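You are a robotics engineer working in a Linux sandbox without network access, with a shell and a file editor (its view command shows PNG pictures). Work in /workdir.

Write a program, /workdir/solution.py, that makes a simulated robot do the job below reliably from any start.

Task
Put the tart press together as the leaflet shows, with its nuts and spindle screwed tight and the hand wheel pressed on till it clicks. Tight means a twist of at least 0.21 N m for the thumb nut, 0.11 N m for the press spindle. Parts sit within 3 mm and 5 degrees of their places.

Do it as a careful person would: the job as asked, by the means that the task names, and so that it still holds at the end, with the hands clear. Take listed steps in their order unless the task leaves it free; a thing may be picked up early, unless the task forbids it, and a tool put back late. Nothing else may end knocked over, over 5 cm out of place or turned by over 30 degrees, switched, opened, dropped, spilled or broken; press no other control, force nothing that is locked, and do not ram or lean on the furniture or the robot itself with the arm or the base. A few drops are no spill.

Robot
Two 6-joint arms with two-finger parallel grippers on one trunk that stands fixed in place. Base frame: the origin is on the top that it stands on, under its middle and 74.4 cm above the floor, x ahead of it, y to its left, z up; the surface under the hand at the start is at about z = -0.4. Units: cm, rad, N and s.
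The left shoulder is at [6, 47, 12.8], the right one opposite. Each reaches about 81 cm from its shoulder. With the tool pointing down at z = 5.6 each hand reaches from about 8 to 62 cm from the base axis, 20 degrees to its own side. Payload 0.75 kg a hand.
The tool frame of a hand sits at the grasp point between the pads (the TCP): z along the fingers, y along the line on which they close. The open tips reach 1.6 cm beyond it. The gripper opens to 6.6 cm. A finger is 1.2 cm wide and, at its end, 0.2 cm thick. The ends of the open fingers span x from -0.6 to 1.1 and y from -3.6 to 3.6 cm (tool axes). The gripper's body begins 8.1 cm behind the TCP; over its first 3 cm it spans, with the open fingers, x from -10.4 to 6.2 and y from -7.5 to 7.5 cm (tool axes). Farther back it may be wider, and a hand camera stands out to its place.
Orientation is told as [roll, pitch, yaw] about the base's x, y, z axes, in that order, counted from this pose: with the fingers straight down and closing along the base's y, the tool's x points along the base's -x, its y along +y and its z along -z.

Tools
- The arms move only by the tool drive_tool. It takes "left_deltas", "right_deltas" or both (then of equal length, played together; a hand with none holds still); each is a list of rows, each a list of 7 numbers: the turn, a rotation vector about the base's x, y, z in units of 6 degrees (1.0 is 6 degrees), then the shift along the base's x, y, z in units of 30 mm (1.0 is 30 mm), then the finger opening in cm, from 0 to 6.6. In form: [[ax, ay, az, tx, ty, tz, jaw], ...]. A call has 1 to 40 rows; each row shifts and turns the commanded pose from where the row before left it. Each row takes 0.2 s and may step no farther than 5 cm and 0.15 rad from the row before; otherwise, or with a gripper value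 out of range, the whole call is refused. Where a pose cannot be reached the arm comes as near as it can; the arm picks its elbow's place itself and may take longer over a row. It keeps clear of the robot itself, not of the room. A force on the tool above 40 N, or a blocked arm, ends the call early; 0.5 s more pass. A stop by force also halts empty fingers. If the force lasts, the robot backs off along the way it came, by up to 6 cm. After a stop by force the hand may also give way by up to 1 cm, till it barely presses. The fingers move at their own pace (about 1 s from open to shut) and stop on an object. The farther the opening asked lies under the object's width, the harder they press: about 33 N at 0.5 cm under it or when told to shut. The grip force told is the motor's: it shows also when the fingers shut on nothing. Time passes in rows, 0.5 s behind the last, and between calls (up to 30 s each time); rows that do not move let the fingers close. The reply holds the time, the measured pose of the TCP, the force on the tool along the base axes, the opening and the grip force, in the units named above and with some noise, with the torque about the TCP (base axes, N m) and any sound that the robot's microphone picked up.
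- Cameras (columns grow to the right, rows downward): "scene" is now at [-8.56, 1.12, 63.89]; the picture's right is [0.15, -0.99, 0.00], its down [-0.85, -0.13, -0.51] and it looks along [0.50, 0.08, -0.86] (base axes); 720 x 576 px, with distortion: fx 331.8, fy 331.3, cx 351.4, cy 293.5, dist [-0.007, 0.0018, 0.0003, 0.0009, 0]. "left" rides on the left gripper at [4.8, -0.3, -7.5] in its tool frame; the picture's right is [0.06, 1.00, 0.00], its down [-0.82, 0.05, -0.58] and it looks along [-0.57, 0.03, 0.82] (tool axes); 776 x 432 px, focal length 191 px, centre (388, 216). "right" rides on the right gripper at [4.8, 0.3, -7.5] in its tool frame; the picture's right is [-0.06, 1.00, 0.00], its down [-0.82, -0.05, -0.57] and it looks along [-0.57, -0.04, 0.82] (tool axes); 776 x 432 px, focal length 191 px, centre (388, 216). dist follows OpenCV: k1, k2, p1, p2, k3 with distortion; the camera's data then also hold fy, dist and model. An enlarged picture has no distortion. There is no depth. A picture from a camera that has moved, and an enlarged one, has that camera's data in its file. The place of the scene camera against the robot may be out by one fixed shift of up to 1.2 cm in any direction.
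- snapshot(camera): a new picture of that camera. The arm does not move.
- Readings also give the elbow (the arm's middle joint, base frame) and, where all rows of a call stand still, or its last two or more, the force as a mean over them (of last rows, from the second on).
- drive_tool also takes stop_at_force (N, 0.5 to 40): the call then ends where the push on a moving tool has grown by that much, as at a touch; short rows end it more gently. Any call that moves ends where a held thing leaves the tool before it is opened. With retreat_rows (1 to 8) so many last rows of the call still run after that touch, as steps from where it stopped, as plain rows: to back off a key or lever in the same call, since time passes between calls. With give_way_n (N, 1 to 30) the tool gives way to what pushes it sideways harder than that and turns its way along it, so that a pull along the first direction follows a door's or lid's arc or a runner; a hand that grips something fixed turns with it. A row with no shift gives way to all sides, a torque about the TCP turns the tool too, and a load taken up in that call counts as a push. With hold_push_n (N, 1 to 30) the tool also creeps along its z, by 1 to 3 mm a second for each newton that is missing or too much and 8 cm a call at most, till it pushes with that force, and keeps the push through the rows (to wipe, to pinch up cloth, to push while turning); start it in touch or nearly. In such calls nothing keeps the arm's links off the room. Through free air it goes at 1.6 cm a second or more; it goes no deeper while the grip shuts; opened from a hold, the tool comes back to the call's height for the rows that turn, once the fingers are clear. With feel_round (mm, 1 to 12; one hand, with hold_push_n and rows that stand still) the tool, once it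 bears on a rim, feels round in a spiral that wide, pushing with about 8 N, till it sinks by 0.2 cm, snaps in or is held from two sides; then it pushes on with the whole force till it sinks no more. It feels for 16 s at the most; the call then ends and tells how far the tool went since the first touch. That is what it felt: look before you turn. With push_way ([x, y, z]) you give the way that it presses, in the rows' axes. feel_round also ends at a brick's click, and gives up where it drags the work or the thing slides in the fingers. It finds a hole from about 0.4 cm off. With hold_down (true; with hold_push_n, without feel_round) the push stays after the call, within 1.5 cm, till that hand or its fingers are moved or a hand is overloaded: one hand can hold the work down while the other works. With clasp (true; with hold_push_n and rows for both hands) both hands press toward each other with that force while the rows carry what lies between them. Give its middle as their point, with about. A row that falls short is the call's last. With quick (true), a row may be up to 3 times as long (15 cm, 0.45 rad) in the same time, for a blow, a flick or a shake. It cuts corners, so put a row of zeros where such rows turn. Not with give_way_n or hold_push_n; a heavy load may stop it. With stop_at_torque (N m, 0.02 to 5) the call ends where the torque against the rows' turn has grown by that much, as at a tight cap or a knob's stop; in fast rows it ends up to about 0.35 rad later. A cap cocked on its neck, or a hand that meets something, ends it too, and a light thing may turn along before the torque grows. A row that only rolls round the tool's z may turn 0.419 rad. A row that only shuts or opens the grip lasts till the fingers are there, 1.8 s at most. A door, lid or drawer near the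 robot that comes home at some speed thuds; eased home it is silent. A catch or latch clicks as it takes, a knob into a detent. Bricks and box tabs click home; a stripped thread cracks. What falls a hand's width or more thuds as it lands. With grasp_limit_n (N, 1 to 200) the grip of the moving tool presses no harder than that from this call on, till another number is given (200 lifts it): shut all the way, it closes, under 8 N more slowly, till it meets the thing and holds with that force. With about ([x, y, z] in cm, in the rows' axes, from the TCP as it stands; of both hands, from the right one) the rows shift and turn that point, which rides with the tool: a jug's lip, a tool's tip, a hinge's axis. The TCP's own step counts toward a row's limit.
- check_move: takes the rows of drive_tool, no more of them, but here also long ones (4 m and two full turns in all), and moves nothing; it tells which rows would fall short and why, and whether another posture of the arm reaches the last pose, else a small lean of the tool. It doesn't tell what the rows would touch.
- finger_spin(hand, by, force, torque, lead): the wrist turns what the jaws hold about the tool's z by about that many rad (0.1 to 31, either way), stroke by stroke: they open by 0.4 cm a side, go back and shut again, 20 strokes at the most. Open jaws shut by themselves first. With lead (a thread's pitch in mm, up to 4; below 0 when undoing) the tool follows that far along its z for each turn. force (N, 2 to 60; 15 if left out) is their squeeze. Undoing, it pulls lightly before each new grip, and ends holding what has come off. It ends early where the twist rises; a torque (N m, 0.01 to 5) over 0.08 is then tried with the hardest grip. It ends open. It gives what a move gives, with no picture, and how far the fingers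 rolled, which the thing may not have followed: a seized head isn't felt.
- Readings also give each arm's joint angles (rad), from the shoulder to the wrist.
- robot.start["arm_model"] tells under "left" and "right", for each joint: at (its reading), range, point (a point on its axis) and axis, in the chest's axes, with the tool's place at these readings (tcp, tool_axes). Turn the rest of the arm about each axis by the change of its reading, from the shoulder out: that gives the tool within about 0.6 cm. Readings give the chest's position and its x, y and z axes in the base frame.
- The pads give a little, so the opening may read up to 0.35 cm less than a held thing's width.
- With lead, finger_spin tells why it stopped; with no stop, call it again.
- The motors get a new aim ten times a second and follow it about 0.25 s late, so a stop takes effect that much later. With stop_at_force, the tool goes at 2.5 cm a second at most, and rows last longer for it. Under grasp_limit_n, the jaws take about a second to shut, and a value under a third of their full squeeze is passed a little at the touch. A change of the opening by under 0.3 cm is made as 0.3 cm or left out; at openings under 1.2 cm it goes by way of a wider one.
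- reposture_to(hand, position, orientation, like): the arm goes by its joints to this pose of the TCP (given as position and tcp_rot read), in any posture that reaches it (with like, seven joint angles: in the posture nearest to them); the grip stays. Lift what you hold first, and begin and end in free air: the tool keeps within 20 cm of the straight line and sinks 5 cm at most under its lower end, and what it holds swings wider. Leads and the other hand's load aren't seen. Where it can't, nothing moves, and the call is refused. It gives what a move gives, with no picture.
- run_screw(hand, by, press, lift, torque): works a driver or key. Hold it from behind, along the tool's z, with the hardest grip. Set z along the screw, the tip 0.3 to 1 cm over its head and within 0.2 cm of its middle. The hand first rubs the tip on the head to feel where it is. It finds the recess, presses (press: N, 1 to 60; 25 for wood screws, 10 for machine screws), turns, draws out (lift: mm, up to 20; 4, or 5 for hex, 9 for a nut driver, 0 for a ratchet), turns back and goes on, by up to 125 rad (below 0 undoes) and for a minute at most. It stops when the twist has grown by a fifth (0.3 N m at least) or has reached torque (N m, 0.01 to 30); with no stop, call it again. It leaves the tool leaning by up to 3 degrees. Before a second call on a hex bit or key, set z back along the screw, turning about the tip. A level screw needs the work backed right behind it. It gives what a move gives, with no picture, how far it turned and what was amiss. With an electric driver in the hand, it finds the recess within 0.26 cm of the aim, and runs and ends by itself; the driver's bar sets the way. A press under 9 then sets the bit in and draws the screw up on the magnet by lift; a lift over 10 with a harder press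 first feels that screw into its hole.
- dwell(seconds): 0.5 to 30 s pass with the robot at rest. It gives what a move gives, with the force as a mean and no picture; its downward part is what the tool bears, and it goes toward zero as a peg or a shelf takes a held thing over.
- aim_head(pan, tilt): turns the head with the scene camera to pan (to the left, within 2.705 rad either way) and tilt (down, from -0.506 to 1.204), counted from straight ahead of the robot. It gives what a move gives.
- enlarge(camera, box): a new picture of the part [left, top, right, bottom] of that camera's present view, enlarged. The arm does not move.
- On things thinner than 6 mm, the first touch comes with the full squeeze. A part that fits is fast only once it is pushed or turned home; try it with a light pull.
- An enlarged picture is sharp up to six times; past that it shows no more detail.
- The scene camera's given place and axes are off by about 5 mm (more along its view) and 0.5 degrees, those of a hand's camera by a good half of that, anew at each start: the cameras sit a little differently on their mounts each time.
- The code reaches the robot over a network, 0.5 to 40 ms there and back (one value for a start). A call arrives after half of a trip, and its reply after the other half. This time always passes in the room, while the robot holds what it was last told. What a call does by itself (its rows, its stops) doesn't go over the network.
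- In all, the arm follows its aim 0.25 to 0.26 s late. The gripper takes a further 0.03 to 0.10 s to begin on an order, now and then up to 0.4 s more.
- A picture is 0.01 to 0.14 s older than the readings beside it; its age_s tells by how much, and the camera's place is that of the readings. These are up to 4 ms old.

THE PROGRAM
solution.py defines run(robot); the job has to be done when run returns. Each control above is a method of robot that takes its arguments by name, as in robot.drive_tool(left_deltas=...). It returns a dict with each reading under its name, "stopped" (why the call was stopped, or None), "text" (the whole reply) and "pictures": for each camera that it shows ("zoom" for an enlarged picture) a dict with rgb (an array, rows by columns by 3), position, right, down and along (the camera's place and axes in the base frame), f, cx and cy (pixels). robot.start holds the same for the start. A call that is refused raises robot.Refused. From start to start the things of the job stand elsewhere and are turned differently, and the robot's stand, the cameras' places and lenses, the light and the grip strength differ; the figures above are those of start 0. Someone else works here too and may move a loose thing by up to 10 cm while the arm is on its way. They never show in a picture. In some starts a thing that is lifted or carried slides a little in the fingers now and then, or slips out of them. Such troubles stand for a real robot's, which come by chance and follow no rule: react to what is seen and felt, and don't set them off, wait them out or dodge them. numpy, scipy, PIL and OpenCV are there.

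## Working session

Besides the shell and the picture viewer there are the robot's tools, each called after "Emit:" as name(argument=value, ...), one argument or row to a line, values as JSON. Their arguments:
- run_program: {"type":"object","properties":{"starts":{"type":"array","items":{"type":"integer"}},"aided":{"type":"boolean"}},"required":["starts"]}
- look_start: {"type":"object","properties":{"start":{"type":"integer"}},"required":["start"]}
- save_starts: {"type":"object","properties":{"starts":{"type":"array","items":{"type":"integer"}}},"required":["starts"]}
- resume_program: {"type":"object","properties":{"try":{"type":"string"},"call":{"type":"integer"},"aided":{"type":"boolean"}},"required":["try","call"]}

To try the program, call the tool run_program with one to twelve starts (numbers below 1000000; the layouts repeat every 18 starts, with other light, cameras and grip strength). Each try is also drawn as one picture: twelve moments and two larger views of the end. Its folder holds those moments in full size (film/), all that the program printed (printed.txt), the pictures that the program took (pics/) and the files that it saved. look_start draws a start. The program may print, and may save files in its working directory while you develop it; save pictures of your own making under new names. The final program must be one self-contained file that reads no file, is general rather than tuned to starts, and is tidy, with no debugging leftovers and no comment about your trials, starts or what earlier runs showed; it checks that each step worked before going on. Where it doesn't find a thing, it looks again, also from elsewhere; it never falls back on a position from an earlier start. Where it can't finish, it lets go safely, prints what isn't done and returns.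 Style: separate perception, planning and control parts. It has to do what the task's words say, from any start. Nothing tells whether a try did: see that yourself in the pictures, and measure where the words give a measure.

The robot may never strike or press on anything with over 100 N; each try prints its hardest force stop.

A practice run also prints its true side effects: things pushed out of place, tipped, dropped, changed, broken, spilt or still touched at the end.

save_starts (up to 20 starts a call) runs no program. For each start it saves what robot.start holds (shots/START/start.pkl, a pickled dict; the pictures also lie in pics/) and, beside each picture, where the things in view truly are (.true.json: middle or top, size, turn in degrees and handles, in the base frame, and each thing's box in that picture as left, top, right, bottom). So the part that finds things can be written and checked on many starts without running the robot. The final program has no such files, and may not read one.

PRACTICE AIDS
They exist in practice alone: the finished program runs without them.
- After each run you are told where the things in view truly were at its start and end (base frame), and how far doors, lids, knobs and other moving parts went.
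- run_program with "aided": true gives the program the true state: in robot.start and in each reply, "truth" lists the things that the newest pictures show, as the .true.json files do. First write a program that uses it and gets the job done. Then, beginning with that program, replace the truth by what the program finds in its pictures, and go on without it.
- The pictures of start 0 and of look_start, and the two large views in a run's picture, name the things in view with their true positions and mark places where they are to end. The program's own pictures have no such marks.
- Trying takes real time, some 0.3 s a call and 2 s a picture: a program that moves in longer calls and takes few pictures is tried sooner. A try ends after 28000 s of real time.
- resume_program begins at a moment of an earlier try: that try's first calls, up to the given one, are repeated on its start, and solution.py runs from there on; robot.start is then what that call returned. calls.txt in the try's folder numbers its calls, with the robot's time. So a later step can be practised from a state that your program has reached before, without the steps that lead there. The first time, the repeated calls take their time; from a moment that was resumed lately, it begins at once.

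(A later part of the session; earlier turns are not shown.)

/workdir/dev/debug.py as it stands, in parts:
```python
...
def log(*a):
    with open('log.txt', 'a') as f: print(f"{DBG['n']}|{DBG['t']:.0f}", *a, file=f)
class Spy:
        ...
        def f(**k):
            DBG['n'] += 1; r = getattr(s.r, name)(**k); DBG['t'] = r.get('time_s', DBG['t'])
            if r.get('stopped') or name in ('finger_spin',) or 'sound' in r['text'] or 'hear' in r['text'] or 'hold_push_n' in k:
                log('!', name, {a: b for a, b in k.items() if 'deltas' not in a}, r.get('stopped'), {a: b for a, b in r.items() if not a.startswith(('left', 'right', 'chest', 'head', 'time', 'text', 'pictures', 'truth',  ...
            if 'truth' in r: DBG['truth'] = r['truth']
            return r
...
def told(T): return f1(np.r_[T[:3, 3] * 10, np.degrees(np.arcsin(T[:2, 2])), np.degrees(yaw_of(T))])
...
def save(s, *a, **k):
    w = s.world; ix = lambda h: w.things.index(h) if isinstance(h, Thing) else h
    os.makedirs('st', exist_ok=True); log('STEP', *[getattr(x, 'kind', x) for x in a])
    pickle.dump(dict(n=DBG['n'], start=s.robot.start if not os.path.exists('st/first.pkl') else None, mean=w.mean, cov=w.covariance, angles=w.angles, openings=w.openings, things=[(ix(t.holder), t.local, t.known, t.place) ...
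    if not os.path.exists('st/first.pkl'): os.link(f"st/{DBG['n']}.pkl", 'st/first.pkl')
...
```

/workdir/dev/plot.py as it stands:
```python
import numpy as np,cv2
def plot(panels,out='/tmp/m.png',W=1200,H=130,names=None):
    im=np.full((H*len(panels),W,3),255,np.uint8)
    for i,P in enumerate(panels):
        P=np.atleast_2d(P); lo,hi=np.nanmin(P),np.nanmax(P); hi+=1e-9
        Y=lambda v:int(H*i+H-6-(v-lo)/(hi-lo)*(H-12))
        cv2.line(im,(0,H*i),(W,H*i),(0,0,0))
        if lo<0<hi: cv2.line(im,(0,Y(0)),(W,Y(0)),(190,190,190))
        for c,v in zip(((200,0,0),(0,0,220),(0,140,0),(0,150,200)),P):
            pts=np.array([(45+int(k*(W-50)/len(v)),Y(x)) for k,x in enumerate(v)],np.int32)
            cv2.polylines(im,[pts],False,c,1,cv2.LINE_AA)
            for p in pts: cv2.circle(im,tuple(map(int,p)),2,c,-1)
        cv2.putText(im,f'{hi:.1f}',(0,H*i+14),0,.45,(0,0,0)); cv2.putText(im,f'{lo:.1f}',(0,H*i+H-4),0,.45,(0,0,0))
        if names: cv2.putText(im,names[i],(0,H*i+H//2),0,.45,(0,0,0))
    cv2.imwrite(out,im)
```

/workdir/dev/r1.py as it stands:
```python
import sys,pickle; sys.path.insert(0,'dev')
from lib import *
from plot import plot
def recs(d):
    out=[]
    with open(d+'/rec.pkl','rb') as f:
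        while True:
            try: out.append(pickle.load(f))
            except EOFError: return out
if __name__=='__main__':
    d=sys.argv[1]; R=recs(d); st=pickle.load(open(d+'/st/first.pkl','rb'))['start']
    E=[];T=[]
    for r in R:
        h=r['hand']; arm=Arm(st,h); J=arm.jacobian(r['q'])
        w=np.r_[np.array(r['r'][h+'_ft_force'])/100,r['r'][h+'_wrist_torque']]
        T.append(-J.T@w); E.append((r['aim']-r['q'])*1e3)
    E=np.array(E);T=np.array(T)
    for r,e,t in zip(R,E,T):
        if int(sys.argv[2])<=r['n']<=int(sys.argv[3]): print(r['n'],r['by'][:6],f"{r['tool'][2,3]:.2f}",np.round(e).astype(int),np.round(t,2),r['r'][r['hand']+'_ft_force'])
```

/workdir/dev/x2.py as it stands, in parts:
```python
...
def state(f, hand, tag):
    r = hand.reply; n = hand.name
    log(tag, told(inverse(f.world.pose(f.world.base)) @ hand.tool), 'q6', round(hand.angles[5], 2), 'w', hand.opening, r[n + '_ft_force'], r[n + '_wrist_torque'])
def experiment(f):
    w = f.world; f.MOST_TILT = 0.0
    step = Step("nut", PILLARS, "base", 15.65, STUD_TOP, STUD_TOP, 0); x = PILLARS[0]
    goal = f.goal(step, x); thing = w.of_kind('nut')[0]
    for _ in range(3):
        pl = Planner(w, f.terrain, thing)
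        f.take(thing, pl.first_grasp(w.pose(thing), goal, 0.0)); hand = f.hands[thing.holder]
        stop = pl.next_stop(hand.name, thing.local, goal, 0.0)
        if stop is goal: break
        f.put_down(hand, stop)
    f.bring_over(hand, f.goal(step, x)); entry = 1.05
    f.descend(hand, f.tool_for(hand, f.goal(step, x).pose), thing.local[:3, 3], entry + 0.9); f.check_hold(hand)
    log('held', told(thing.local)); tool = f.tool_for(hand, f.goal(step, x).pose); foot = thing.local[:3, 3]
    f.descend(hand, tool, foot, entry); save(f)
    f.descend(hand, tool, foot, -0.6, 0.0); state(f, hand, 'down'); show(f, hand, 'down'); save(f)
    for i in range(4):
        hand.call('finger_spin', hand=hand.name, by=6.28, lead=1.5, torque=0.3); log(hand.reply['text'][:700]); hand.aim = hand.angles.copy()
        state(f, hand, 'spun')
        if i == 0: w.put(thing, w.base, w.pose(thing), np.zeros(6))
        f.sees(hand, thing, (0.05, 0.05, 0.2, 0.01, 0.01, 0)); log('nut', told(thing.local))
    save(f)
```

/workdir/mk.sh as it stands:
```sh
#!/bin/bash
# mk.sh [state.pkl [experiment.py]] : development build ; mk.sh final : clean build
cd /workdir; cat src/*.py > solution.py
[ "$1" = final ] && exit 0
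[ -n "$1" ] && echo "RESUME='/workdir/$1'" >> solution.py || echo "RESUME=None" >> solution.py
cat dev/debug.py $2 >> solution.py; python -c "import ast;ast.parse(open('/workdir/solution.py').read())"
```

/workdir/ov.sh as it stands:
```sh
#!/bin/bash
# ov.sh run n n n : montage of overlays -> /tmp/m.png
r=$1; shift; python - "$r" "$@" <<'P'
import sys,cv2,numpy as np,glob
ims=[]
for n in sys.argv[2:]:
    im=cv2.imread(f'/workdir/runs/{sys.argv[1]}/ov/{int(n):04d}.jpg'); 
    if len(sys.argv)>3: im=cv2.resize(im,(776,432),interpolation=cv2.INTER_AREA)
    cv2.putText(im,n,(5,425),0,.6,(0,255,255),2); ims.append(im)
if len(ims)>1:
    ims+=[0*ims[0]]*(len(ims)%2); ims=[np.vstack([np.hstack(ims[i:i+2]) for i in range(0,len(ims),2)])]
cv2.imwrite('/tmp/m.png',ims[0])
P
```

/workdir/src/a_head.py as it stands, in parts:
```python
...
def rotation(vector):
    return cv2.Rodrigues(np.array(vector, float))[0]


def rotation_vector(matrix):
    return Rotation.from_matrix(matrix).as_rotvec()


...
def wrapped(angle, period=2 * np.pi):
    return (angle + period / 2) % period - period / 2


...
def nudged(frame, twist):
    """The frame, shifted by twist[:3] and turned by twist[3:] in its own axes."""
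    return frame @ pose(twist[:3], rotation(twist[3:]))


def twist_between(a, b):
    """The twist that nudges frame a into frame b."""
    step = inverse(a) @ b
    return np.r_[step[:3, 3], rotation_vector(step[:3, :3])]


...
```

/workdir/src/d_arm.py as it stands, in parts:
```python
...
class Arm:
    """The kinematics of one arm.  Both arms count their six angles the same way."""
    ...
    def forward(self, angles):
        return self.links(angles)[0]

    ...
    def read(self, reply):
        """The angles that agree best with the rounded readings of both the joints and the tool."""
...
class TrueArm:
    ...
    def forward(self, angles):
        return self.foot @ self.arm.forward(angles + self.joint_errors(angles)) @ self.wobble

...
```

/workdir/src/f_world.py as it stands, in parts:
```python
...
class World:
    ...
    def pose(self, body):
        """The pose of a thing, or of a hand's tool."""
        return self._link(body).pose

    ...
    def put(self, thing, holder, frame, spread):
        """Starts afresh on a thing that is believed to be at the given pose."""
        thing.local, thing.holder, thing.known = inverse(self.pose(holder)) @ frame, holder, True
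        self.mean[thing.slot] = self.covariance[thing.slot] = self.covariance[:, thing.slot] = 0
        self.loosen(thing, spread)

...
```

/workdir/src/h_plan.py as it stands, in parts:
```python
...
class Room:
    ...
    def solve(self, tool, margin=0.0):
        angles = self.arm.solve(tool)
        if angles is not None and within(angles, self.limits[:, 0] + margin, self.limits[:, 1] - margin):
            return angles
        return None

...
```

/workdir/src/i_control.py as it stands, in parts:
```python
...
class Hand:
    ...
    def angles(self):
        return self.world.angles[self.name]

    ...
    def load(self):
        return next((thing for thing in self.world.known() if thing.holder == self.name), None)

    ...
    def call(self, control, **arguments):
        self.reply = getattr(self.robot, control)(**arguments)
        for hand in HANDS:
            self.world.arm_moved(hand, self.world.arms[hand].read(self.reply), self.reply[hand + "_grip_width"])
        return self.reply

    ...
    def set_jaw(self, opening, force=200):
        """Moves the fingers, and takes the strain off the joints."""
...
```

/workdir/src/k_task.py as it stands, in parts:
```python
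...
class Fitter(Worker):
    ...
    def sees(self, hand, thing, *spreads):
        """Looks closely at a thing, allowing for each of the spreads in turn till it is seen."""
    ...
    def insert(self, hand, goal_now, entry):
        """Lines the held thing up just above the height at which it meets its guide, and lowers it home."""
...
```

Emit:
resume_program(
  try="018_start4",
  call=727,
)

```text
start 4: the program ran to its end; ended at 1114 s after 32 calls; force stops 0; side effects: none; picture: runs/019_start4/film.png
truly, at the start (base frame, cm): tart press base middle [38.3, 36.7, 7.5], turned -88.0 degrees; centring peg middle [19.9, 37.3, 0.0], turned 23.0 degrees; cup die middle [49.0, 13.7, 0.5], turned -90.0 degrees; fluted tart tin middle [21.1, 10.7, 0.2], turned -9.0 degrees; pillar spring middle [34.4, 19.8, 2.7], turned 44.0 degrees; guide bush middle [34.9, 6.9, 0.3], turned -171.0 degrees; shell punch middle [61.2, 1.4, 1.9], turned -24.0 degrees; centring peg middle [48.4, 30.7, 0.0], turned -4.0 degrees; cup die middle [36.3, -7.3, 0.5], turned 159.0 degrees; fluted tart tin middle [47.8, -7.2, 0.2], turned -168.0 degrees; pillar spring middle [10.8, 19.0, 2.7], turned -27.0 degrees; guide bush middle [19.9, 29.7, 0.3], turned -7.0 degrees; shell punch middle [49.7, 4.5, 1.9], turned 147.0 degrees; punch plate middle [20.9, 73.9, -0.2], turned 54.0 degrees; pressure bar middle [44.5, 57.8, -0.2], turned -69.0 degrees; press bridge middle [35.5, 65.2, 0.4], turned -90.0 degrees
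truly, at the end (base frame, cm): tart press base middle [38.3, 36.7, 7.5], turned -88.0 degrees; cup die middle [38.5, 33.0, 3.3], turned 2.0 degrees; fluted tart tin middle [38.5, 33.0, 4.2], turned 9.0 degrees; pillar spring middle [38.7, 27.1, 4.9], turned 70.0 degrees; guide bush middle [37.9, 46.4, 9.6], turned -128.0 degrees; shell punch middle [38.1, 40.5, 8.8], turned -108.0 degrees; cup die middle [38.0, 40.4, 3.3], turned -55.0 degrees; fluted tart tin middle [38.0, 40.4, 4.2], turned 43.0 degrees; pillar spring middle [37.9, 46.5, 4.9], turned 43.0 degrees; guide bush middle [38.7, 27.0, 9.5], turned 3.0 degrees; shell punch middle [38.4, 33.0, 8.8], turned 167.0 degrees; punch plate middle [38.2, 36.7, 9.0], turned -88.0 degrees; pressure bar middle [38.2, 36.7, 11.2], turned -88.0 degrees; press bridge middle [38.3, 36.8, 14.4], turned 92.0 degrees; thumb nut middle [38.7, 27.0, 16.0], turned 124.0 degrees; thumb nut middle [53.1, 67.1, 0.0], turned 99.0 degrees
```

```bash
cd /workdir && cut -c1-420 runs/019_start4/log.txt | grep -v '^left_\|^right_\|^time_s\|^chest\|^head' | tail -50
```

```text
727|0 take nut left cost 1.0 [413.5 182.5 20.2 0.0 0.0 141.4] [-0.7 0.5 1.6 -0.0 1.1 0.0]
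729|894   look tool [0.0 0.2 0.2 -0.1 -0.0 -0.1] base 0.80 [0.2 -0.1 0.0] nut 0.90 [0.3 0.8 0.0 -0.0 0.0 0.0]
734|900   desc 5 to 0.00 got -0.08 [0.5 -0.5 -0.2 -0.4 0.2] [-5.2 3.7 3.8]
736|902   took 2.89 18.9
738|904   look tool [0.1 0.5 -0.2 0.0 0.0 -0.0] base 0.80 [0.1 0.0 0.0] nut 0.90 [0.2 -0.2 -0.2 -1.0 -0.2 0.0]
740|907   look tool [-0.2 0.5 0.2 0.1 0.2 -0.1] base 0.87 [-0.2 -0.3 -0.0] nut 0.90 [-0.2 0.1 0.8 -0.4 -0.8 -0.0]
745|912   desc 5 to 1.95 got 1.85 [-0.6 -0.2 0.2 0.2 -0.0] [2.6 -1.1 5.2]
746|912   look tool [-0.3 0.7 -0.2 -0.0 -0.0 0.0] base 0.85 [0.1 -0.3 0.0] nut 0.90 [-0.1 0.2 0.4 0.7 -0.0 0.0]
746|912 held [-0.6 0.0 18.4 1.7 -0.3 141.1]
749|915   desc 3 to 1.05 got 1.09 [-0.1 0.3 -0.5 0.2 0.2] [2.6 -0.1 5.3]
749|915 STEP
750|916   desc 1 to -0.60 got 0.79 [-0.9 0.0 -0.1 0.1 0.2] [4.4 -3.4 15.2]
750|916 down [-97.0 -0.9 182.8 0.7 1.5 58.2] q6 0.01 w 2.92 [4.4, -3.4, 15.2] [0.31, 0.26, -0.09]
751|916 PIC down
751|916 STEP
752|984 ! finger_spin {'hand': 'left', 'by': 6.28, 'lead': 1.5, 'torque': 0.3} None {'fingers rolled': 3.683, 'strokes': 5} 
752|984 time_s: 984.4
752|984 spun [-99.6 3.9 177.5 1.1 1.6 -117.0] q6 3.06 w 6.59 [7.8, -4.3, 3.3] [0.11, 0.36, 0.01]
753|984   look tool [0.7 -0.7 0.2 -0.1 0.1 0.1] base 0.82 [-0.1 0.2 0.0] nut 0.72 [-0.0 0.6 -2.3 0.2 -0.0 -0.0]
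753|984 nut [-99.5 5.0 156.8 -1.4 -3.3 102.0]
754|1014 ! finger_spin {'hand': 'left', 'by': 6.28, 'lead': 1.5, 'torque': 0.3} the arm has no room for the strokes {'fingers rolled': 0.227, 'strokes': 3} 
754|1014 time_s: 1014.5
754|1014 spun [-96.7 2.5 177.2 1.4 1.6 -96.4] q6 2.7 w 2.89 [5.6, -4.4, 4.4] [-0.11, -0.31, 0.06]
755|1014   look tool [0.3 -0.0 -0.1 0.0 0.0 -0.0] base 0.78 [-0.0 0.0 0.0] nut 0.88 [-1.2 -2.4 0.7 0.4 -0.1 -0.0]
755|1014 nut [-96.9 4.2 157.4 -0.9 -3.2 101.9]
756|1053 ! finger_spin {'hand': 'left', 'by': 6.28, 'lead': 1.5, 'torque': 0.3} None {'fingers rolled': 6.283, 'strokes': 4} 
756|1053 time_s: 1052.7
756|1053 spun [-97.3 -0.3 176.8 1.6 1.4 -97.9] q6 2.73 w 4.48 [6.6, -2.7, 3.5] [0.14, 0.28, 0.0]
757|1053   look tool [0.1 -0.2 0.1 -0.0 0.1 0.0] base 0.80 [-0.0 -0.0 -0.0] nut 0.91 [-0.6 -0.7 -0.4 0.2 -0.1 -0.0]
757|1053 nut [-96.1 3.8 157.0 -0.7 -3.3 101.9]
758|1114 ! finger_spin {'hand': 'left', 'by': 6.28, 'lead': 1.5, 'torque': 0.3} None {'fingers rolled': 5.829, 'strokes': 7} 
758|1114 time_s: 1114.3
758|1114 spun [-96.9 -0.1 174.6 1.4 1.8 -86.6] q6 2.54 w 4.51 [-3.5, 0.6, -2.5] [0.0, -0.21, -0.01]
759|1114   look tool [0.0 -0.1 -0.2 -0.1 -0.1 0.1] base 0.79 [0.1 0.1 -0.0] nut 0.90 [-0.5 0.4 0.1 0.3 -0.1 -0.0]
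759|1114 nut [-96.5 3.3 157.1 -0.4 -3.4 101.9]
759|1114 STEP
759|1114 END real 1059 cpu 4
```

```bash
cd /workdir && python - <<'P'
import sys; sys.path.insert(0,'dev')
from r1 import *
for r in recs('runs/019_start4'):
    if r['control']=='finger_spin': print([l for l in r['r']['text'].split('\n') if not l.startswith(('right','chest','head','left_el','left_pos','left_tcp'))])
P
./ov.sh 019_start4 746 751 753 759
```

```text
['time_s: 984.4', 'left_ft_force: [7.8, -4.3, 3.3]', 'left_mean force: [7.44, -3.41, 3.73]', 'left_wrist_torque: [0.11, 0.36, 0.01]', 'left_grip_width: 6.59', 'left_grip_force: 0.1', 'left_joint angles: [0.527, 0.136, 0.0, 1.602, 0.047, 1.485, -3.06]', 'fingers rolled: 3.683', 'strokes: 5']
['time_s: 1014.5', 'left_ft_force: [5.6, -4.4, 4.4]', 'left_wrist_torque: [-0.11, -0.31, 0.06]', 'left_grip_width: 2.89', 'left_grip_force: 15.9', 'left_joint angles: [0.524, 0.136, 0.0, 1.602, 0.042, 1.489, -2.702]', 'fingers rolled: 0.227', 'strokes: 3', 'stopped: the arm has no room for the strokes']
['time_s: 1052.7', 'left_ft_force: [6.6, -2.7, 3.5]', 'left_mean force: [6.23, -2.93, 3.69]', 'left_wrist_torque: [0.14, 0.28, 0.0]', 'left_grip_width: 4.48', 'left_grip_force: 0.0', 'left_joint angles: [0.522, 0.145, 0.0, 1.593, 0.037, 1.489, -2.728]', 'fingers rolled: 6.283', 'strokes: 4']
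['time_s: 1114.3', 'left_ft_force: [-3.5, 0.6, -2.5]', 'left_mean force: [-3.43, 0.96, -2.06]', 'left_wrist_torque: [0.0, -0.21, -0.01]', 'left_grip_width: 4.51', 'left_grip_force: 0.2', 'left_joint angles: [0.518, 0.148, 0.0, 1.595, 0.044, 1.487, -2.536]', 'fingers rolled: 5.829', 'strokes: 7']
```

View /tmp/m.png

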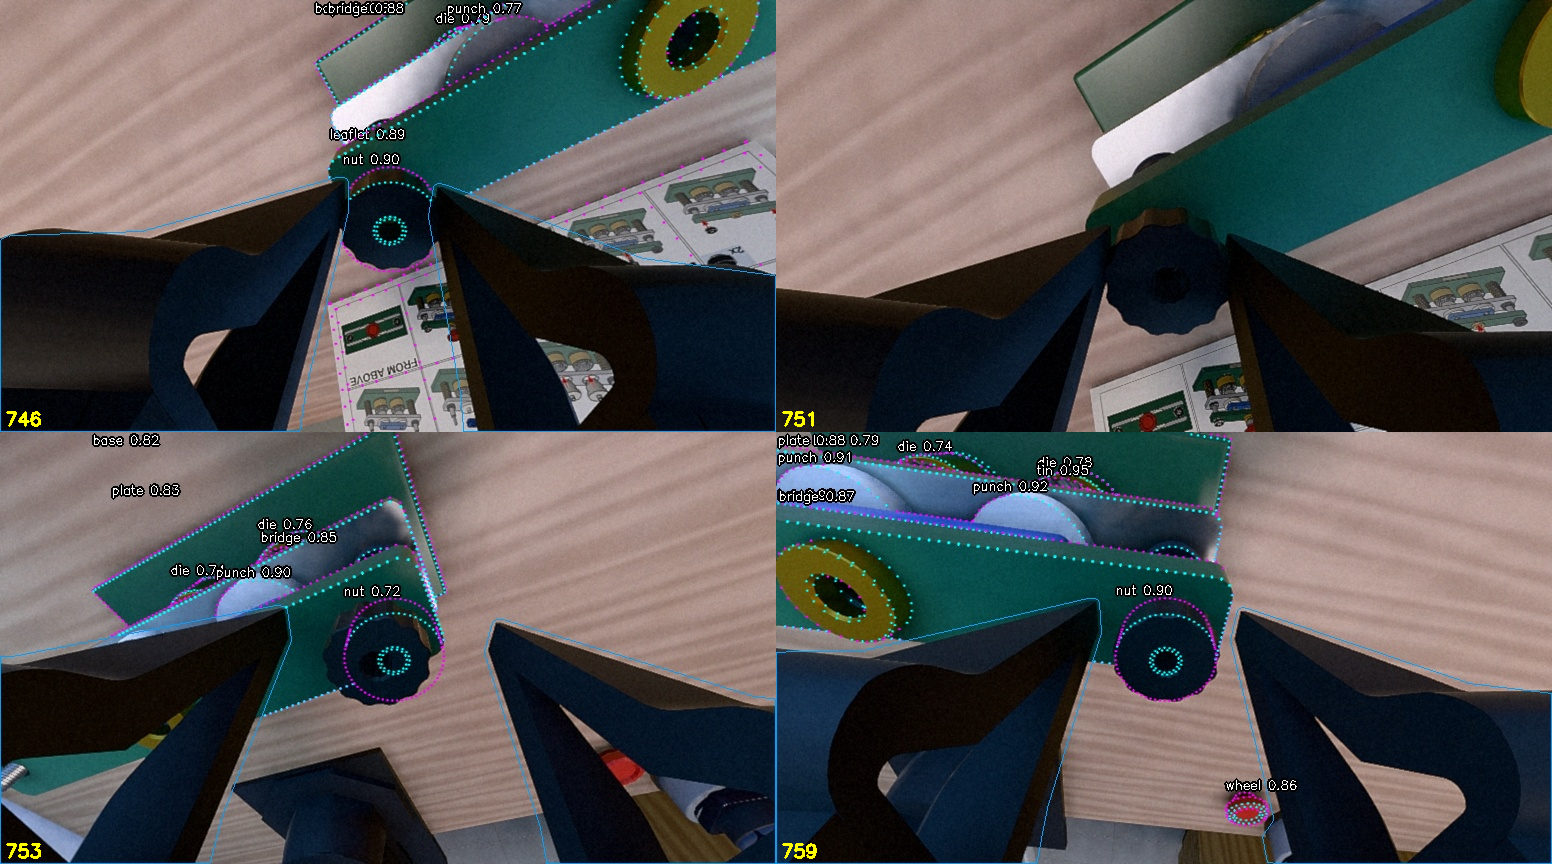

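```bash
cd /workdir && python - <<'P'
s=open('dev/x2.py').read(); head=s[:s.index('def experiment')]
open('dev/xh.py','w').write(head+'''
def truth(f, hand, name):
    r = f.robot.snapshot(camera=hand.name); t = r.get('truth', [])
    t = t.get('things', t) if isinstance(t, dict) else t
    log('   TRUE', [(a['centre'], a['yaw'], a['tilt'], a['foot_top_z']) for a in t if name in a['name'] and a['centre'][2] > 8])
def roll(hand, by, sink=0.0, rate=0.4, **k):
    n = int(np.ceil(abs(by) / rate)); z = hand.arm.forward(hand.aim)[:3, 2]
    rows = [[*map(float, np.r_[z * by / n / np.radians(6), z * sink / n / 3]), float(hand.jaw)]] * n
    T = nudged(hand.arm.forward(hand.aim), np.array([0, 0, sink, 0, 0, by])); hand.aim = hand.arm.solve(T)
    r = hand.call('drive_tool', **{hand.name + '_deltas': rows}, **k)
    if r['stopped']: hand.aim = hand.angles.copy()
    return r['stopped']
''')
open('dev/x3.py','w').write(open('dev/xh.py').read()+'''
def experiment(f):
    w = f.world; hand = f.hands['left']; thing = hand.load
    truth(f, hand, 'nut')
    for i in range(3):
        roll(hand, 0.9); state(f, hand, f'roll lag {hand.aim[5]-hand.angles[5]:.3f}')
    truth(f, hand, 'nut')
    w.put(thing, w.base, w.pose(w.base) @ pose((-9.7, 0, 16.4)), (0.01, 0.01, 0.2, 0.003, 0.003, 0))
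    for k in range(7):
        hand.set_jaw(4.0); state(f, hand, 'open'); truth(f, hand, 'nut')
        roll(hand, -2.7 - hand.angles[5]); state(f, hand, 'back')
        f.sees(hand, thing, (0.0, 0.0, 0.15, 0.0, 0.0, 0)); log('nut', told(thing.local))
        hand.set_jaw(0.0, 200); state(f, hand, 'shut'); save(f)
        for i in range(3):
            try: s = roll(hand, 1.8, 0.04, 0.3, stop_at_torque=0.15)
            except f.robot.Refused as e: log('refused', e); s = roll(hand, 1.8, 0.0, 0.3, stop_at_torque=0.15)
            state(f, hand, f'roll lag {hand.aim[5]-hand.angles[5]:.3f}')
            if s: break
        if s: break
    truth(f, hand, 'nut')
    for i in range(10):
        roll(hand, 0.04); state(f, hand, f'tight lag {hand.aim[5]-hand.angles[5]:.3f}')
        if abs(hand.reply['left_wrist_torque'][2]) > 0.5: break
    truth(f, hand, 'nut'); hand.set_jaw(4.0); f.sees(hand, thing, (0.0, 0.0, 0.15, 0.0, 0.0, 0)); log('nut', told(thing.local)); thing.place = -9.7
    save(f)
''')
P
./mk.sh runs/019_start4/st/751.pkl dev/x3.py
```

```text
(no output)
```

Emit:
resume_program(
  try="019_start4",
  call=751,
  aided=true,
)

```text
start 4: the program ran to its end; ended at 1021 s after 90 calls; force stops 0; side effects: none; picture: runs/020_start4/film.png
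truly, at the start (base frame, cm): tart press base middle [38.3, 36.7, 7.5], turned -88.0 degrees; centring peg middle [19.9, 37.3, 0.0], turned 23.0 degrees; cup die middle [49.0, 13.7, 0.5], turned -90.0 degrees; fluted tart tin middle [21.1, 10.7, 0.2], turned -9.0 degrees; pillar spring middle [34.4, 19.8, 2.7], turned 44.0 degrees; guide bush middle [34.9, 6.9, 0.3], turned -171.0 degrees; shell punch middle [61.2, 1.4, 1.9], turned -24.0 degrees; centring peg middle [48.4, 30.7, 0.0], turned -4.0 degrees; cup die middle [36.3, -7.3, 0.5], turned 159.0 degrees; fluted tart tin middle [47.8, -7.2, 0.2], turned -168.0 degrees; pillar spring middle [10.8, 19.0, 2.7], turned -27.0 degrees; guide bush middle [19.9, 29.7, 0.3], turned -7.0 degrees; shell punch middle [49.7, 4.5, 1.9], turned 147.0 degrees; punch plate middle [20.9, 73.9, -0.2], turned 54.0 degrees; pressure bar middle [44.5, 57.8, -0.2], turned -69.0 degrees; press bridge middle [35.5, 65.2, 0.4], turned -90.0 degrees
truly, at the end (base frame, cm): tart press base middle [36.3, 37.0, 7.5], turned -98.0 degrees; cup die middle [35.8, 33.2, 3.3], turned -8.0 degrees; fluted tart tin middle [35.8, 33.3, 4.2], turned -1.0 degrees; pillar spring middle [35.0, 27.4, 4.9], turned 60.0 degrees; guide bush middle [37.6, 46.6, 9.6], turned -138.0 degrees; shell punch middle [36.7, 40.7, 8.8], turned -118.0 degrees; cup die middle [36.6, 40.7, 3.3], turned -65.0 degrees; fluted tart tin middle [36.6, 40.6, 4.2], turned 33.0 degrees; pillar spring middle [37.6, 46.6, 4.9], turned 33.0 degrees; guide bush middle [35.0, 27.3, 9.5], turned -7.0 degrees; shell punch middle [35.7, 33.3, 8.8], turned 157.0 degrees; punch plate middle [36.2, 37.0, 9.0], turned -98.0 degrees; pressure bar middle [36.2, 36.9, 11.2], turned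 -98.0 degrees; press bridge middle [36.2, 37.0, 14.4], turned 82.0 degrees; thumb nut middle [35.0, 27.4, 15.8], turned -72.0 degrees; thumb nut middle [53.1, 67.1, 0.0], turned 99.0 degrees
```

```bash
cd /workdir && cut -c1-220 runs/020_start4/log.txt | grep -v 'look\|STEP' | tail -70
```

```text
758|922 open [-96.1 2.3 184.1 1.5 5.2 -95.5] q6 2.71 w 4.0 [-10.9, 7.1, -5.4] [-0.21, -0.31, 0.06]
759|922    TRUE [([38.7, 27.0, 16.3], 149.0, 0, [15.5, 17.1])]
760|925 back [-95.9 2.7 183.1 2.6 4.5 -146.4] q6 -2.71 w 4.0 [-6.0, 2.9, -2.7] [-0.01, -0.16, 0.02]
761|925 nut [-97.0 -0.0 164.0 0.0 -0.0 0.0]
763|927 shut [-94.8 1.1 183.5 3.7 5.6 -146.1] q6 -2.71 w 2.89 [-7.7, 4.1, -4.1] [-0.12, -0.63, 0.01]
764|930 roll lag 0.019 [-96.6 -2.8 182.4 3.5 3.9 111.6] q6 -0.92 w 2.85 [17.1, -7.9, 5.1] [0.11, 0.18, 0.06]
765|932 roll lag 0.005 [-99.7 -0.4 180.7 1.9 4.8 8.1] q6 0.89 w 2.81 [9.8, -9.7, -0.1] [0.02, -0.91, 0.06]
766|933 roll lag 0.009 [-97.5 2.0 181.4 2.7 6.2 -94.4] q6 2.69 w 2.81 [-5.7, 1.5, -4.4] [-0.19, -0.37, 0.07]
768|936 open [-95.9 3.2 183.8 3.4 8.0 -94.5] q6 2.69 w 4.03 [-10.9, 6.4, -5.4] [-0.15, -0.31, -0.01]
769|936    TRUE [([38.7, 27.0, 16.1], -168.0, 0, [15.3, 16.9])]
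770|939 back [-96.3 2.7 183.2 4.3 7.2 -147.0] q6 -2.69 w 4.03 [-11.5, 6.9, -5.0] [-0.08, -0.34, -0.02]
771|939 nut [-96.9 -0.0 162.9 0.0 -0.1 0.0]
773|941 shut [-94.8 0.4 182.9 5.3 8.3 -146.9] q6 -2.7 w 2.89 [-7.5, 4.8, -1.3] [0.03, -0.65, 0.07]
774|943 roll lag 0.016 [-96.4 -3.9 181.8 5.2 6.4 111.2] q6 -0.91 w 2.92 [20.7, -10.1, 6.0] [0.2, 0.08, 0.03]
775|944 roll lag 0.008 [-100.1 -0.8 180.6 3.5 7.3 7.5] q6 0.9 w 2.89 [8.3, -7.0, -1.7] [-0.04, -0.95, 0.1]
776|946 roll lag 0.007 [-97.7 1.8 181.2 4.5 9.0 -94.9] q6 2.7 w 2.85 [-8.3, 3.1, -2.1] [-0.25, -0.36, 0.08]
778|948 open [-97.5 2.2 182.9 5.1 10.7 -95.0] q6 2.7 w 4.03 [-11.2, 5.1, -4.6] [-0.05, -0.3, -0.02]
779|948    TRUE [([38.7, 27.0, 16.0], -109.0, 0, [15.2, 16.8])]
780|951 back [-96.9 1.9 182.1 6.1 10.1 -147.2] q6 -2.7 w 4.03 [-11.6, 4.8, -5.0] [-0.09, -0.34, 0.0]
781|951 nut [-96.9 -0.0 161.6 0.0 -0.1 0.0]
783|954 shut [-95.4 0.3 182.4 7.6 11.1 -147.0] q6 -2.7 w 2.89 [-10.7, 5.7, -1.4] [0.03, -0.66, 0.0]
784|956 roll lag 0.016 [-96.7 -4.6 180.9 7.0 9.1 111.6] q6 -0.91 w 2.92 [17.3, -8.3, 3.2] [0.33, 0.13, 0.03]
785|957 roll lag 0.006 [-101.0 -1.3 179.3 5.2 10.3 7.2] q6 0.9 w 2.89 [5.9, -6.2, -0.8] [0.01, -0.87, 0.09]
786|959 roll lag 0.007 [-98.0 1.7 179.2 6.5 12.0 -94.7] q6 2.7 w 2.85 [-10.2, 4.4, -3.6] [-0.3, -0.31, 0.07]
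788|961 open [-96.9 2.3 180.3 7.2 13.6 -94.7] q6 2.7 w 4.03 [-10.2, 5.3, -3.4] [-0.14, -0.34, -0.01]
789|961    TRUE [([38.7, 27.0, 15.9], -50.0, 0, [15.1, 16.7])]
790|964 back [-97.2 2.2 180.5 8.0 12.9 -147.7] q6 -2.69 w 4.03 [-12.6, 5.7, -4.4] [-0.11, -0.32, 0.0]
791|964 nut [-96.9 -0.0 160.5 0.0 -0.1 -0.0]
793|966 shut [-95.6 -0.3 179.5 9.0 13.7 -147.1] q6 -2.7 w 2.92 [-10.7, 6.6, -1.5] [-0.11, -0.5, -0.01]
794|968 roll lag 0.013 [-96.5 -5.2 177.6 8.9 12.2 111.8] q6 -0.91 w 2.96 [20.0, -9.9, 5.5] [0.24, 0.11, 0.04]
795|970 roll lag 0.016 [-100.2 -1.4 175.5 7.2 13.4 7.2] q6 0.89 w 2.89 [6.8, -6.0, 0.2] [0.02, -1.05, 0.11]
796|972 roll lag 0.007 [-98.1 -0.1 176.9 8.0 14.3 -94.4] q6 2.7 w 2.85 [-5.3, 2.3, -2.2] [-0.2, -0.43, 0.07]
798|974 open [-97.7 0.5 177.9 8.7 16.0 -94.3] q6 2.7 w 4.03 [-13.3, 7.7, -4.5] [-0.14, -0.37, -0.01]
799|974    TRUE [([38.7, 27.0, 15.8], 11.0, 0, [15.0, 16.6])]
800|978 back [-124.5 9.9 176.0 6.8 15.7 -152.5] q6 -2.66 w 3.92 [-8.9, -16.7, -8.6] [-0.83, -0.37, -0.33]
801|978 nut [-96.9 -0.0 162.5 0.0 -0.1 0.0]
803|980 shut [-122.6 7.9 176.3 8.4 16.8 -152.6] q6 -2.67 w 0.0 [-11.8, 8.2, -5.8] [-0.11, -0.39, 0.06]
804|982 roll lag 0.013 [-125.4 8.0 170.8 8.0 15.9 107.6] q6 -0.88 w 0.0 [10.2, -7.9, 3.4] [0.25, 0.22, -0.03]
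805|984 roll lag 0.009 [-124.7 9.3 168.8 6.8 17.2 2.4] q6 0.93 w 0.0 [5.6, -4.1, 0.9] [0.24, 0.2, -0.04]
806|985 roll lag 0.011 [-122.9 9.5 173.8 7.5 17.5 -98.6] q6 2.73 w 0.0 [-12.9, 8.9, -4.0] [-0.2, -0.32, 0.05]
808|988 open [-133.2 11.6 173.5 6.9 19.1 -99.9] q6 2.73 w 3.81 [-10.9, -4.3, -5.1] [-0.08, -0.46, -0.12]
809|988    TRUE [([38.2, 27.7, 15.8], 9.0, 0, [15.0, 16.6])]
810|991 back [-122.1 7.7 169.6 9.2 18.9 -151.1] q6 -2.69 w 4.0 [-5.4, 3.5, -3.2] [-0.14, -0.4, 0.03]
811|991 nut [-96.9 -0.0 162.5 0.0 -0.1 0.0]
813|993 shut [-121.7 7.9 169.0 10.6 19.7 -150.7] q6 -2.7 w 0.0 [-13.1, 8.3, -3.6] [-0.29, -0.26, 0.07]
814|995 roll lag 0.013 [-122.6 4.8 165.3 10.4 18.8 110.3] q6 -0.91 w 0.0 [6.9, -4.6, 2.3] [0.15, 0.07, -0.01]
815|996 roll lag 0.007 [-121.7 5.8 162.5 9.1 20.1 3.6] q6 0.9 w 0.0 [-6.0, 3.0, -4.5] [-0.12, -0.37, 0.03]
816|998 roll lag 0.009 [-120.6 6.7 167.9 9.9 20.6 -96.1] q6 2.7 w 0.0 [-13.5, 8.1, -3.8] [-0.17, -0.17, 0.07]
818|1000 open [-120.4 5.3 167.2 10.4 22.1 -95.8] q6 2.7 w 4.0 [-13.3, 7.9, -3.6] [-0.1, -0.33, 0.0]
819|1000    TRUE [([35.0, 27.4, 15.8], -72.0, 0, [15.0, 16.6])]
820|1004 back [-119.9 5.2 166.3 11.6 21.5 -151.7] q6 -2.69 w 4.0 [-14.5, 8.7, -4.7] [-0.14, -0.33, 0.03]
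821|1004 nut [-96.9 -0.0 164.4 0.0 -0.1 -0.0]
823|1006 shut [-119.9 3.5 165.3 13.1 22.6 -152.0] q6 -2.69 w 0.0 [-12.4, 7.7, -3.2] [-0.23, -0.2, 0.06]
824|1008 roll lag 0.004 [-119.9 1.7 158.0 13.0 21.8 110.7] q6 -0.89 w 0.0 [13.7, -7.9, 2.6] [0.24, 0.2, 0.01]
825|1010 roll lag 0.006 [-120.6 2.6 154.6 11.4 22.9 2.8] q6 0.9 w 0.0 [4.8, -2.8, -2.0] [-0.16, -0.35, 0.08]
826|1012 roll lag 0.010 [-119.3 3.0 163.2 12.1 23.2 -95.3] q6 2.7 w 0.0 [-14.5, 8.4, -4.5] [-0.24, -0.26, 0.04]
827|1012    TRUE [([35.0, 27.4, 15.8], -72.0, 0, [15.0, 16.6])]
828|1012 tight lag 0.005 [-119.6 3.2 163.2 12.1 23.2 -98.2] q6 2.74 w 0.0 [-8.2, 4.6, -2.5] [-0.22, -0.27, 0.06]
829|1013 tight lag 0.007 [-119.8 3.4 163.2 12.2 23.2 -100.7] q6 2.78 w 0.0 [-7.7, 4.1, -1.7] [-0.1, -0.28, 0.04]
830|1014 tight lag 0.010 [-119.7 3.6 163.1 12.4 23.1 -103.0] q6 2.82 w 0.0 [-9.2, 5.9, -2.1] [-0.24, -0.26, 0.09]
831|1014 tight lag 0.008 [-119.8 3.9 163.2 12.4 23.3 -105.7] q6 2.86 w 0.0 [-12.6, 7.9, -4.2] [-0.1, -0.37, 0.03]
832|1015 tight lag 0.009 [-119.7 4.0 163.0 12.4 23.3 -108.1] q6 2.9 w 0.0 [-5.7, 3.1, -1.3] [-0.04, 0.07, 0.03]
833|1016 tight lag 0.011 [-119.7 3.9 163.1 12.4 23.3 -110.6] q6 2.94 w 0.0 [-6.6, 4.2, -1.1] [0.0, 0.06, 0.02]
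834|1017 tight lag 0.008 [-119.4 3.8 163.0 12.5 23.2 -113.3] q6 2.98 w 0.0 [-5.9, 3.5, -0.5] [-0.04, 0.07, 0.03]
835|1018 tight lag 0.011 [-119.4 3.8 163.1 12.5 23.2 -115.6] q6 3.02 w 0.0 [-6.7, 3.1, -1.1] [-0.02, 0.1, 0.01]
836|1018 tight lag 0.014 [-119.4 3.8 163.1 12.5 23.2 -118.0] q6 3.06 w 0.0 [-0.8, 1.4, 1.3] [0.02, 0.19, 0.0]
837|1019 tight lag 0.054 [-119.4 3.8 163.1 12.5 23.2 -118.0] q6 3.06 w 0.0 [-0.3, 1.0, 1.6] [0.06, 0.22, -0.01]
838|1019    TRUE [([35.0, 27.4, 15.8], -72.0, 0, [15.0, 16.6])]
841|1021 nut [-96.9 -0.0 166.7 0.0 -0.1 -0.0]
841|1021 END real 427 cpu 3
```

```bash
cd /workdir && ls runs/018_start4 runs/017_start4; cat > dev/r2.py <<'P'
import sys; sys.path.insert(0,'dev')
from r1 import *
from scipy.optimize import least_squares
d='runs/018_start4'; R=[r for r in recs(d)+[x for x in recs('runs/019_start4') if x['n']<752]+recs('runs/020_start4') if r['hand']=='left' and r['n']<799]; st=pickle.load(open(d+'/st/first.pkl','rb'))['start']; arm=Arm(st,'left')
def integ(x):
    T=nudged(arm.forward(R[0]['q']),x); out=[arm.solve(T)-R[0]['q']]
    for r in R[1:]:
        for row in r['k']['left_deltas']:
            row=np.array(row); T=pose(T[:3,3]+3*row[3:6],rotation(row[:3]*np.radians(6))@T[:3,:3])
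        out.append(wrapped(arm.solve(T)-r['q']))
    return np.array(out)
E0=np.array([r['aim']-r['q'] for r in R])
s=least_squares(lambda x:(integ(x)-E0).ravel(),np.zeros(6)); E=integ(s.x)*1e3; print(s.x*1e3)
plot([np.array([E[:,i],E0[:,i]*1e3]) for i in range(6)]); print(np.median(E,0),np.std(E-E0*1e3,0))
P
python dev/r2.py
```

```text
runs/017_start4:
calls.txt
film
film.png
log.txt
ov
pics
printed.txt
solution.py
st

runs/018_start4:
calls.txt
film
film.png
log.txt
ov
pics
printed.txt
rec.pkl
solution.py
st
[-66.32  53.48  66.54   3.52  -8.19   0.42]
[  2.43   5.39   5.59  -0.92 -10.62   1.11] [ 4.05  7.81 10.01  8.53 12.42  8.89]
```

View /tmp/m.png

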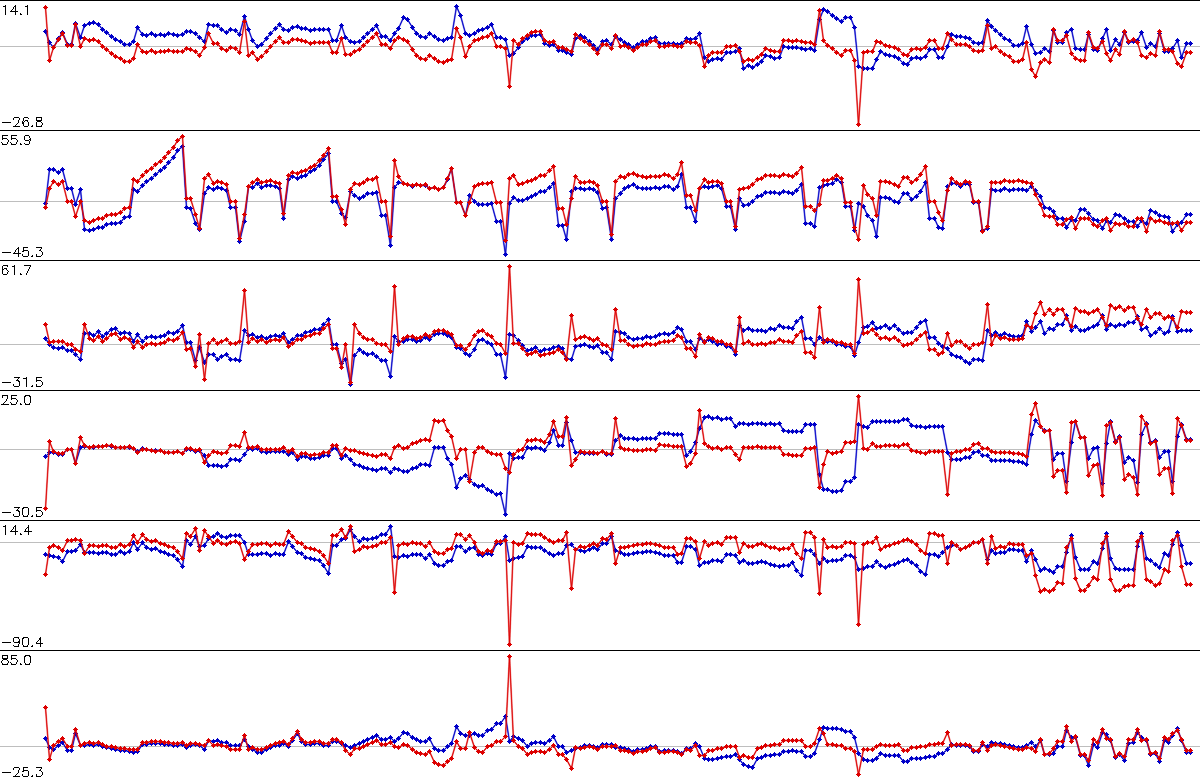

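```bash
cd /workdir && cat > dev/r2.py <<'P'
import sys; sys.path.insert(0,'dev')
from r1 import *
from scipy.optimize import least_squares
d='runs/018_start4'; R=[r for r in recs(d) if r['hand']=='left'][1:]; st=pickle.load(open(d+'/st/first.pkl','rb'))['start']; arm=Arm(st,'left')
def integ(x,mode):
    T=nudged(arm.forward(R[0]['q']),x); out=[arm.solve(T)-R[0]['q']]; Ts=[T]
    for r in R[1:]:
        for row in r['k']['left_deltas']:
            row=np.array(row)
            if mode in (2,3): row=np.round(row,mode)
            if mode==4: row=np.clip(row,-9,9).astype(np.float16).astype(float)
            T=pose(T[:3,3]+3*row[3:6],rotation(row[:3]*np.radians(6))@T[:3,:3])
        out.append(wrapped(arm.solve(T)-r['q'])); Ts.append(T)
    return np.array(out),Ts
E0=np.array([r['aim']-r['q'] for r in R]); ok=np.array([r['by']=='nudge' for r in R])
for mode in (2,3,4,0):
    s=least_squares(lambda x:(integ(x,mode)[0]-E0)[ok].ravel(),np.zeros(6)); E,Ts=integ(s.x,mode)
    print(mode,np.mean((E-E0)[ok],0)*1e3,np.std((E-E0)[ok],0)*1e3)
D=np.array([np.r_[(T-arm.forward(r['aim']))[:3,3]*10,rotation_vector(T[:3,:3]@arm.forward(r['aim'])[:3,:3].T)*1e3,twist_between(arm.forward(r['aim']),T)[3:]*1e3] for T,r in zip(Ts,R)])
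last=None
for r,dd,e in zip(R,D,E0):
    if r['by']=='follow' and (len(r['k']['left_deltas'])>12): print(r['n'],len(r['k']['left_deltas']),np.round(dd,1),np.round(e*1e3),round(r['q'][5],1),r['load'])
P
python dev/r2.py
```

```text
2 [ 0.88 -9.3  -5.08 -0.06 -6.03  0.  ] [3.17 5.55 8.98 7.36 8.12 8.89]
3 [ 2.65 -9.7  -5.19 -1.98 -6.19  0.  ] [2.42 4.46 5.31 4.91 4.31 5.34]
4 [ 2.48 -9.6  -5.28 -1.97 -6.24  0.  ] [2.63 4.06 5.06 4.81 4.42 5.43]
0 [ 2.5  -9.61 -5.29 -2.01 -6.24 -0.  ] [2.62 4.03 5.09 4.81 4.45 5.37]
542 19 [  4.7  -2.6  14.1 -10.6 -30.3   5.2   8.1 -31.4  -3.1] [  9. -11.  42.   8. -16.  10.] 0.1 bush
569 14 [  3.5  -0.2   4.1  -9.8  -8.5  -0.3   2.6 -12.7  -0.3] [ -3.  10. -30.  -0.  14.  -7.] -0.1 None
581 19 [  4.8  -3.3  22.6 -21.7 -33.2   1.1   9.6 -38.3  -3.4] [  2.  35.  45.   1. -44.   1.] -0.1 punch
601 17 [  4.5  -1.8   3.2 -12.7 -14.9  -1.7   6.2 -17.9  -5.3] [  0.  -1.  -1. -15.   6.  14.] -0.9 None
612 32 [  5.   -4.   30.3  -0.6  47.5  -5.7  20.2 -39.  -19.1] [-14.  19.  62. -11. -90.  85.] 2.0 punch
628 20 [  3.8  -2.7   9.7   3.6  -9.3 -23.  -11.4   2.2  22.2] [ -2.   2.  22.  -8. -41. -21.] -0.0 None
640 25 [  2.9  -3.5  12.4 -17.9 -24.1   4.3   1.6 -30.2  -2.2] [  4.  16.  28.  14. -19.   1.] 0.4 punch
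662 15 [  3.7  -0.2   3.2 -12.2 -13.9   1.2  -8.4 -16.5   0.3] [  0.  11.   7.  18. -14.  -8.] 1.5 None
673 15 [  5.9   1.4   6.8   1.1 -27.2  -0.9 -27.2  -0.    1.6] [ -2.  10.  21.  -5.  -9. -10.] 1.3 bar
694 30 [  3.4  -0.2   3.4   2.8  18.1   2.4 -17.8  -2.9  -3.9] [ 13.  -3.  29. -18. -45.  17.] -1.0 None
705 38 [  6.8   1.6   7.  -15.   31.9   1.   32.3 -14.   -0.8] [-27. -33.  51.  25. -73. -25.] 1.3 bridge
```

```bash
cd /workdir && cat > dev/r3.py <<'P'
exec(open('dev/r2.py').read().split('E0=')[0])
Q=np.array([r['q'] for r in R]); dq=np.diff(Q,axis=0,prepend=Q[:1]); fz=np.array([r['r']['left_ft_force'][2] for r in R])
short=np.array([len(r['k']['left_deltas'])<11 for r in R]); light=np.array([r['load'] in (None,'bush') for r in R])
use=(np.abs(dq)>2e-3)&(fz<7)[:,None]&short[:,None]
use[:,1:3]&=light[:,None]
def res(p): return ((integ(p[:6],0)[0]-p[6:12]-p[12:18]*np.sign(dq))[use])*1e3
s=least_squares(res,np.zeros(18),loss='soft_l1',f_scale=2,x_scale=1e-3); print(s.x.reshape(3,6)*1e3,np.std(s.fun))
E=integ(s.x[:6],0)[0]*1e3
plot([np.array([E[:,i],np.where(use[:,i],(s.x[6+i]+s.x[12+i]*np.sign(dq[:,i]))*1e3,E[:,i])])[::-1] for i in range(6)])
for r,e,d_,u in zip(R,E,dq,use):
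    if r['by']=='follow' and len(r['k']['left_deltas'])<11 and d_[1]+d_[2]<-0.01: print(r['n'],r['load'],np.round(r['q'][1:3],2),np.round(d_[[1,2,4]]*1e3),np.round(e[[1,2,4]]),r['r']['left_ft_force'])
P
python dev/r3.py
```

```text
[[ -53.34  -90.3  -143.17   -1.87    0.17  262.34]
 [   0.2   -17.96   -8.8    -2.09    2.43  263.63]
 [   1.12   12.24    6.92    2.      4.36    1.24]] 4.267990575473879
498 bush [-0.23  2.43] [-100.  -54.  151.] [-28. -15.  10.] [0.4, 1.0, -9.0]
528 None [0.12 1.7 ] [-38. -64. 101.] [-33. -21.  12.] [-0.2, 0.5, -7.5]
530 None [0.1  1.58] [ -18. -120.  143.] [-35. -14.   3.] [-1.0, 1.1, -6.9]
540 bush [0.59 1.3 ] [-28. -53.  94.] [-49. -14.   7.] [-0.9, 1.0, -8.1]
566 None [-0.09  1.95] [-49. -64. 109.] [-27. -22.  11.] [-1.0, 0.0, -7.3]
568 None [-0.11  1.84] [ -26. -111.  135.] [-27. -22.  13.] [-0.8, 0.7, -6.8]
579 punch [0.71 1.08] [-22. -54.  89.] [-50. -25.  12.] [1.4, -0.4, -8.1]
599 None [-0.22  2.14] [-54. -76. 127.] [-27. -15.  -0.] [0.7, 1.5, -8.0]
610 punch [0.94 0.89] [-30. -24.  54.] [-53. -28.   8.] [-0.7, 1.6, -8.0]
626 None [0.47 1.76] [-70.  -8.  35.] [-41. -17.   9.] [-1.4, 0.5, -7.1]
638 punch [0.48 1.42] [-31. -53.  90.] [-46. -17.   8.] [-0.3, 1.9, -8.1]
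660 None [-0.05  1.9 ] [-47. -72. 118.] [-33. -13.   3.] [-0.9, -0.7, -7.6]
671 bar [0.32 1.79] [-58. -35.  99.] [-40. -12.   4.] [-1.2, -0.7, -8.3]
692 None [-0.02  1.84] [-44. -73. 113.] [-32. -14.   6.] [-0.8, -1.0, -7.4]
703 bridge [0.18 2.01] [-66. -35. 115.] [-44. -12.   2.] [-0.4, -0.8, -11.6]
711 bridge [-0.03  1.72] [-55.  35. -55.] [-37.  -4.  -1.] [13.0, -3.0, -0.5]
725 None [-0.04  1.76] [-32. -87. 112.] [-30. -15.   4.] [-0.1, -1.0, -7.5]
```

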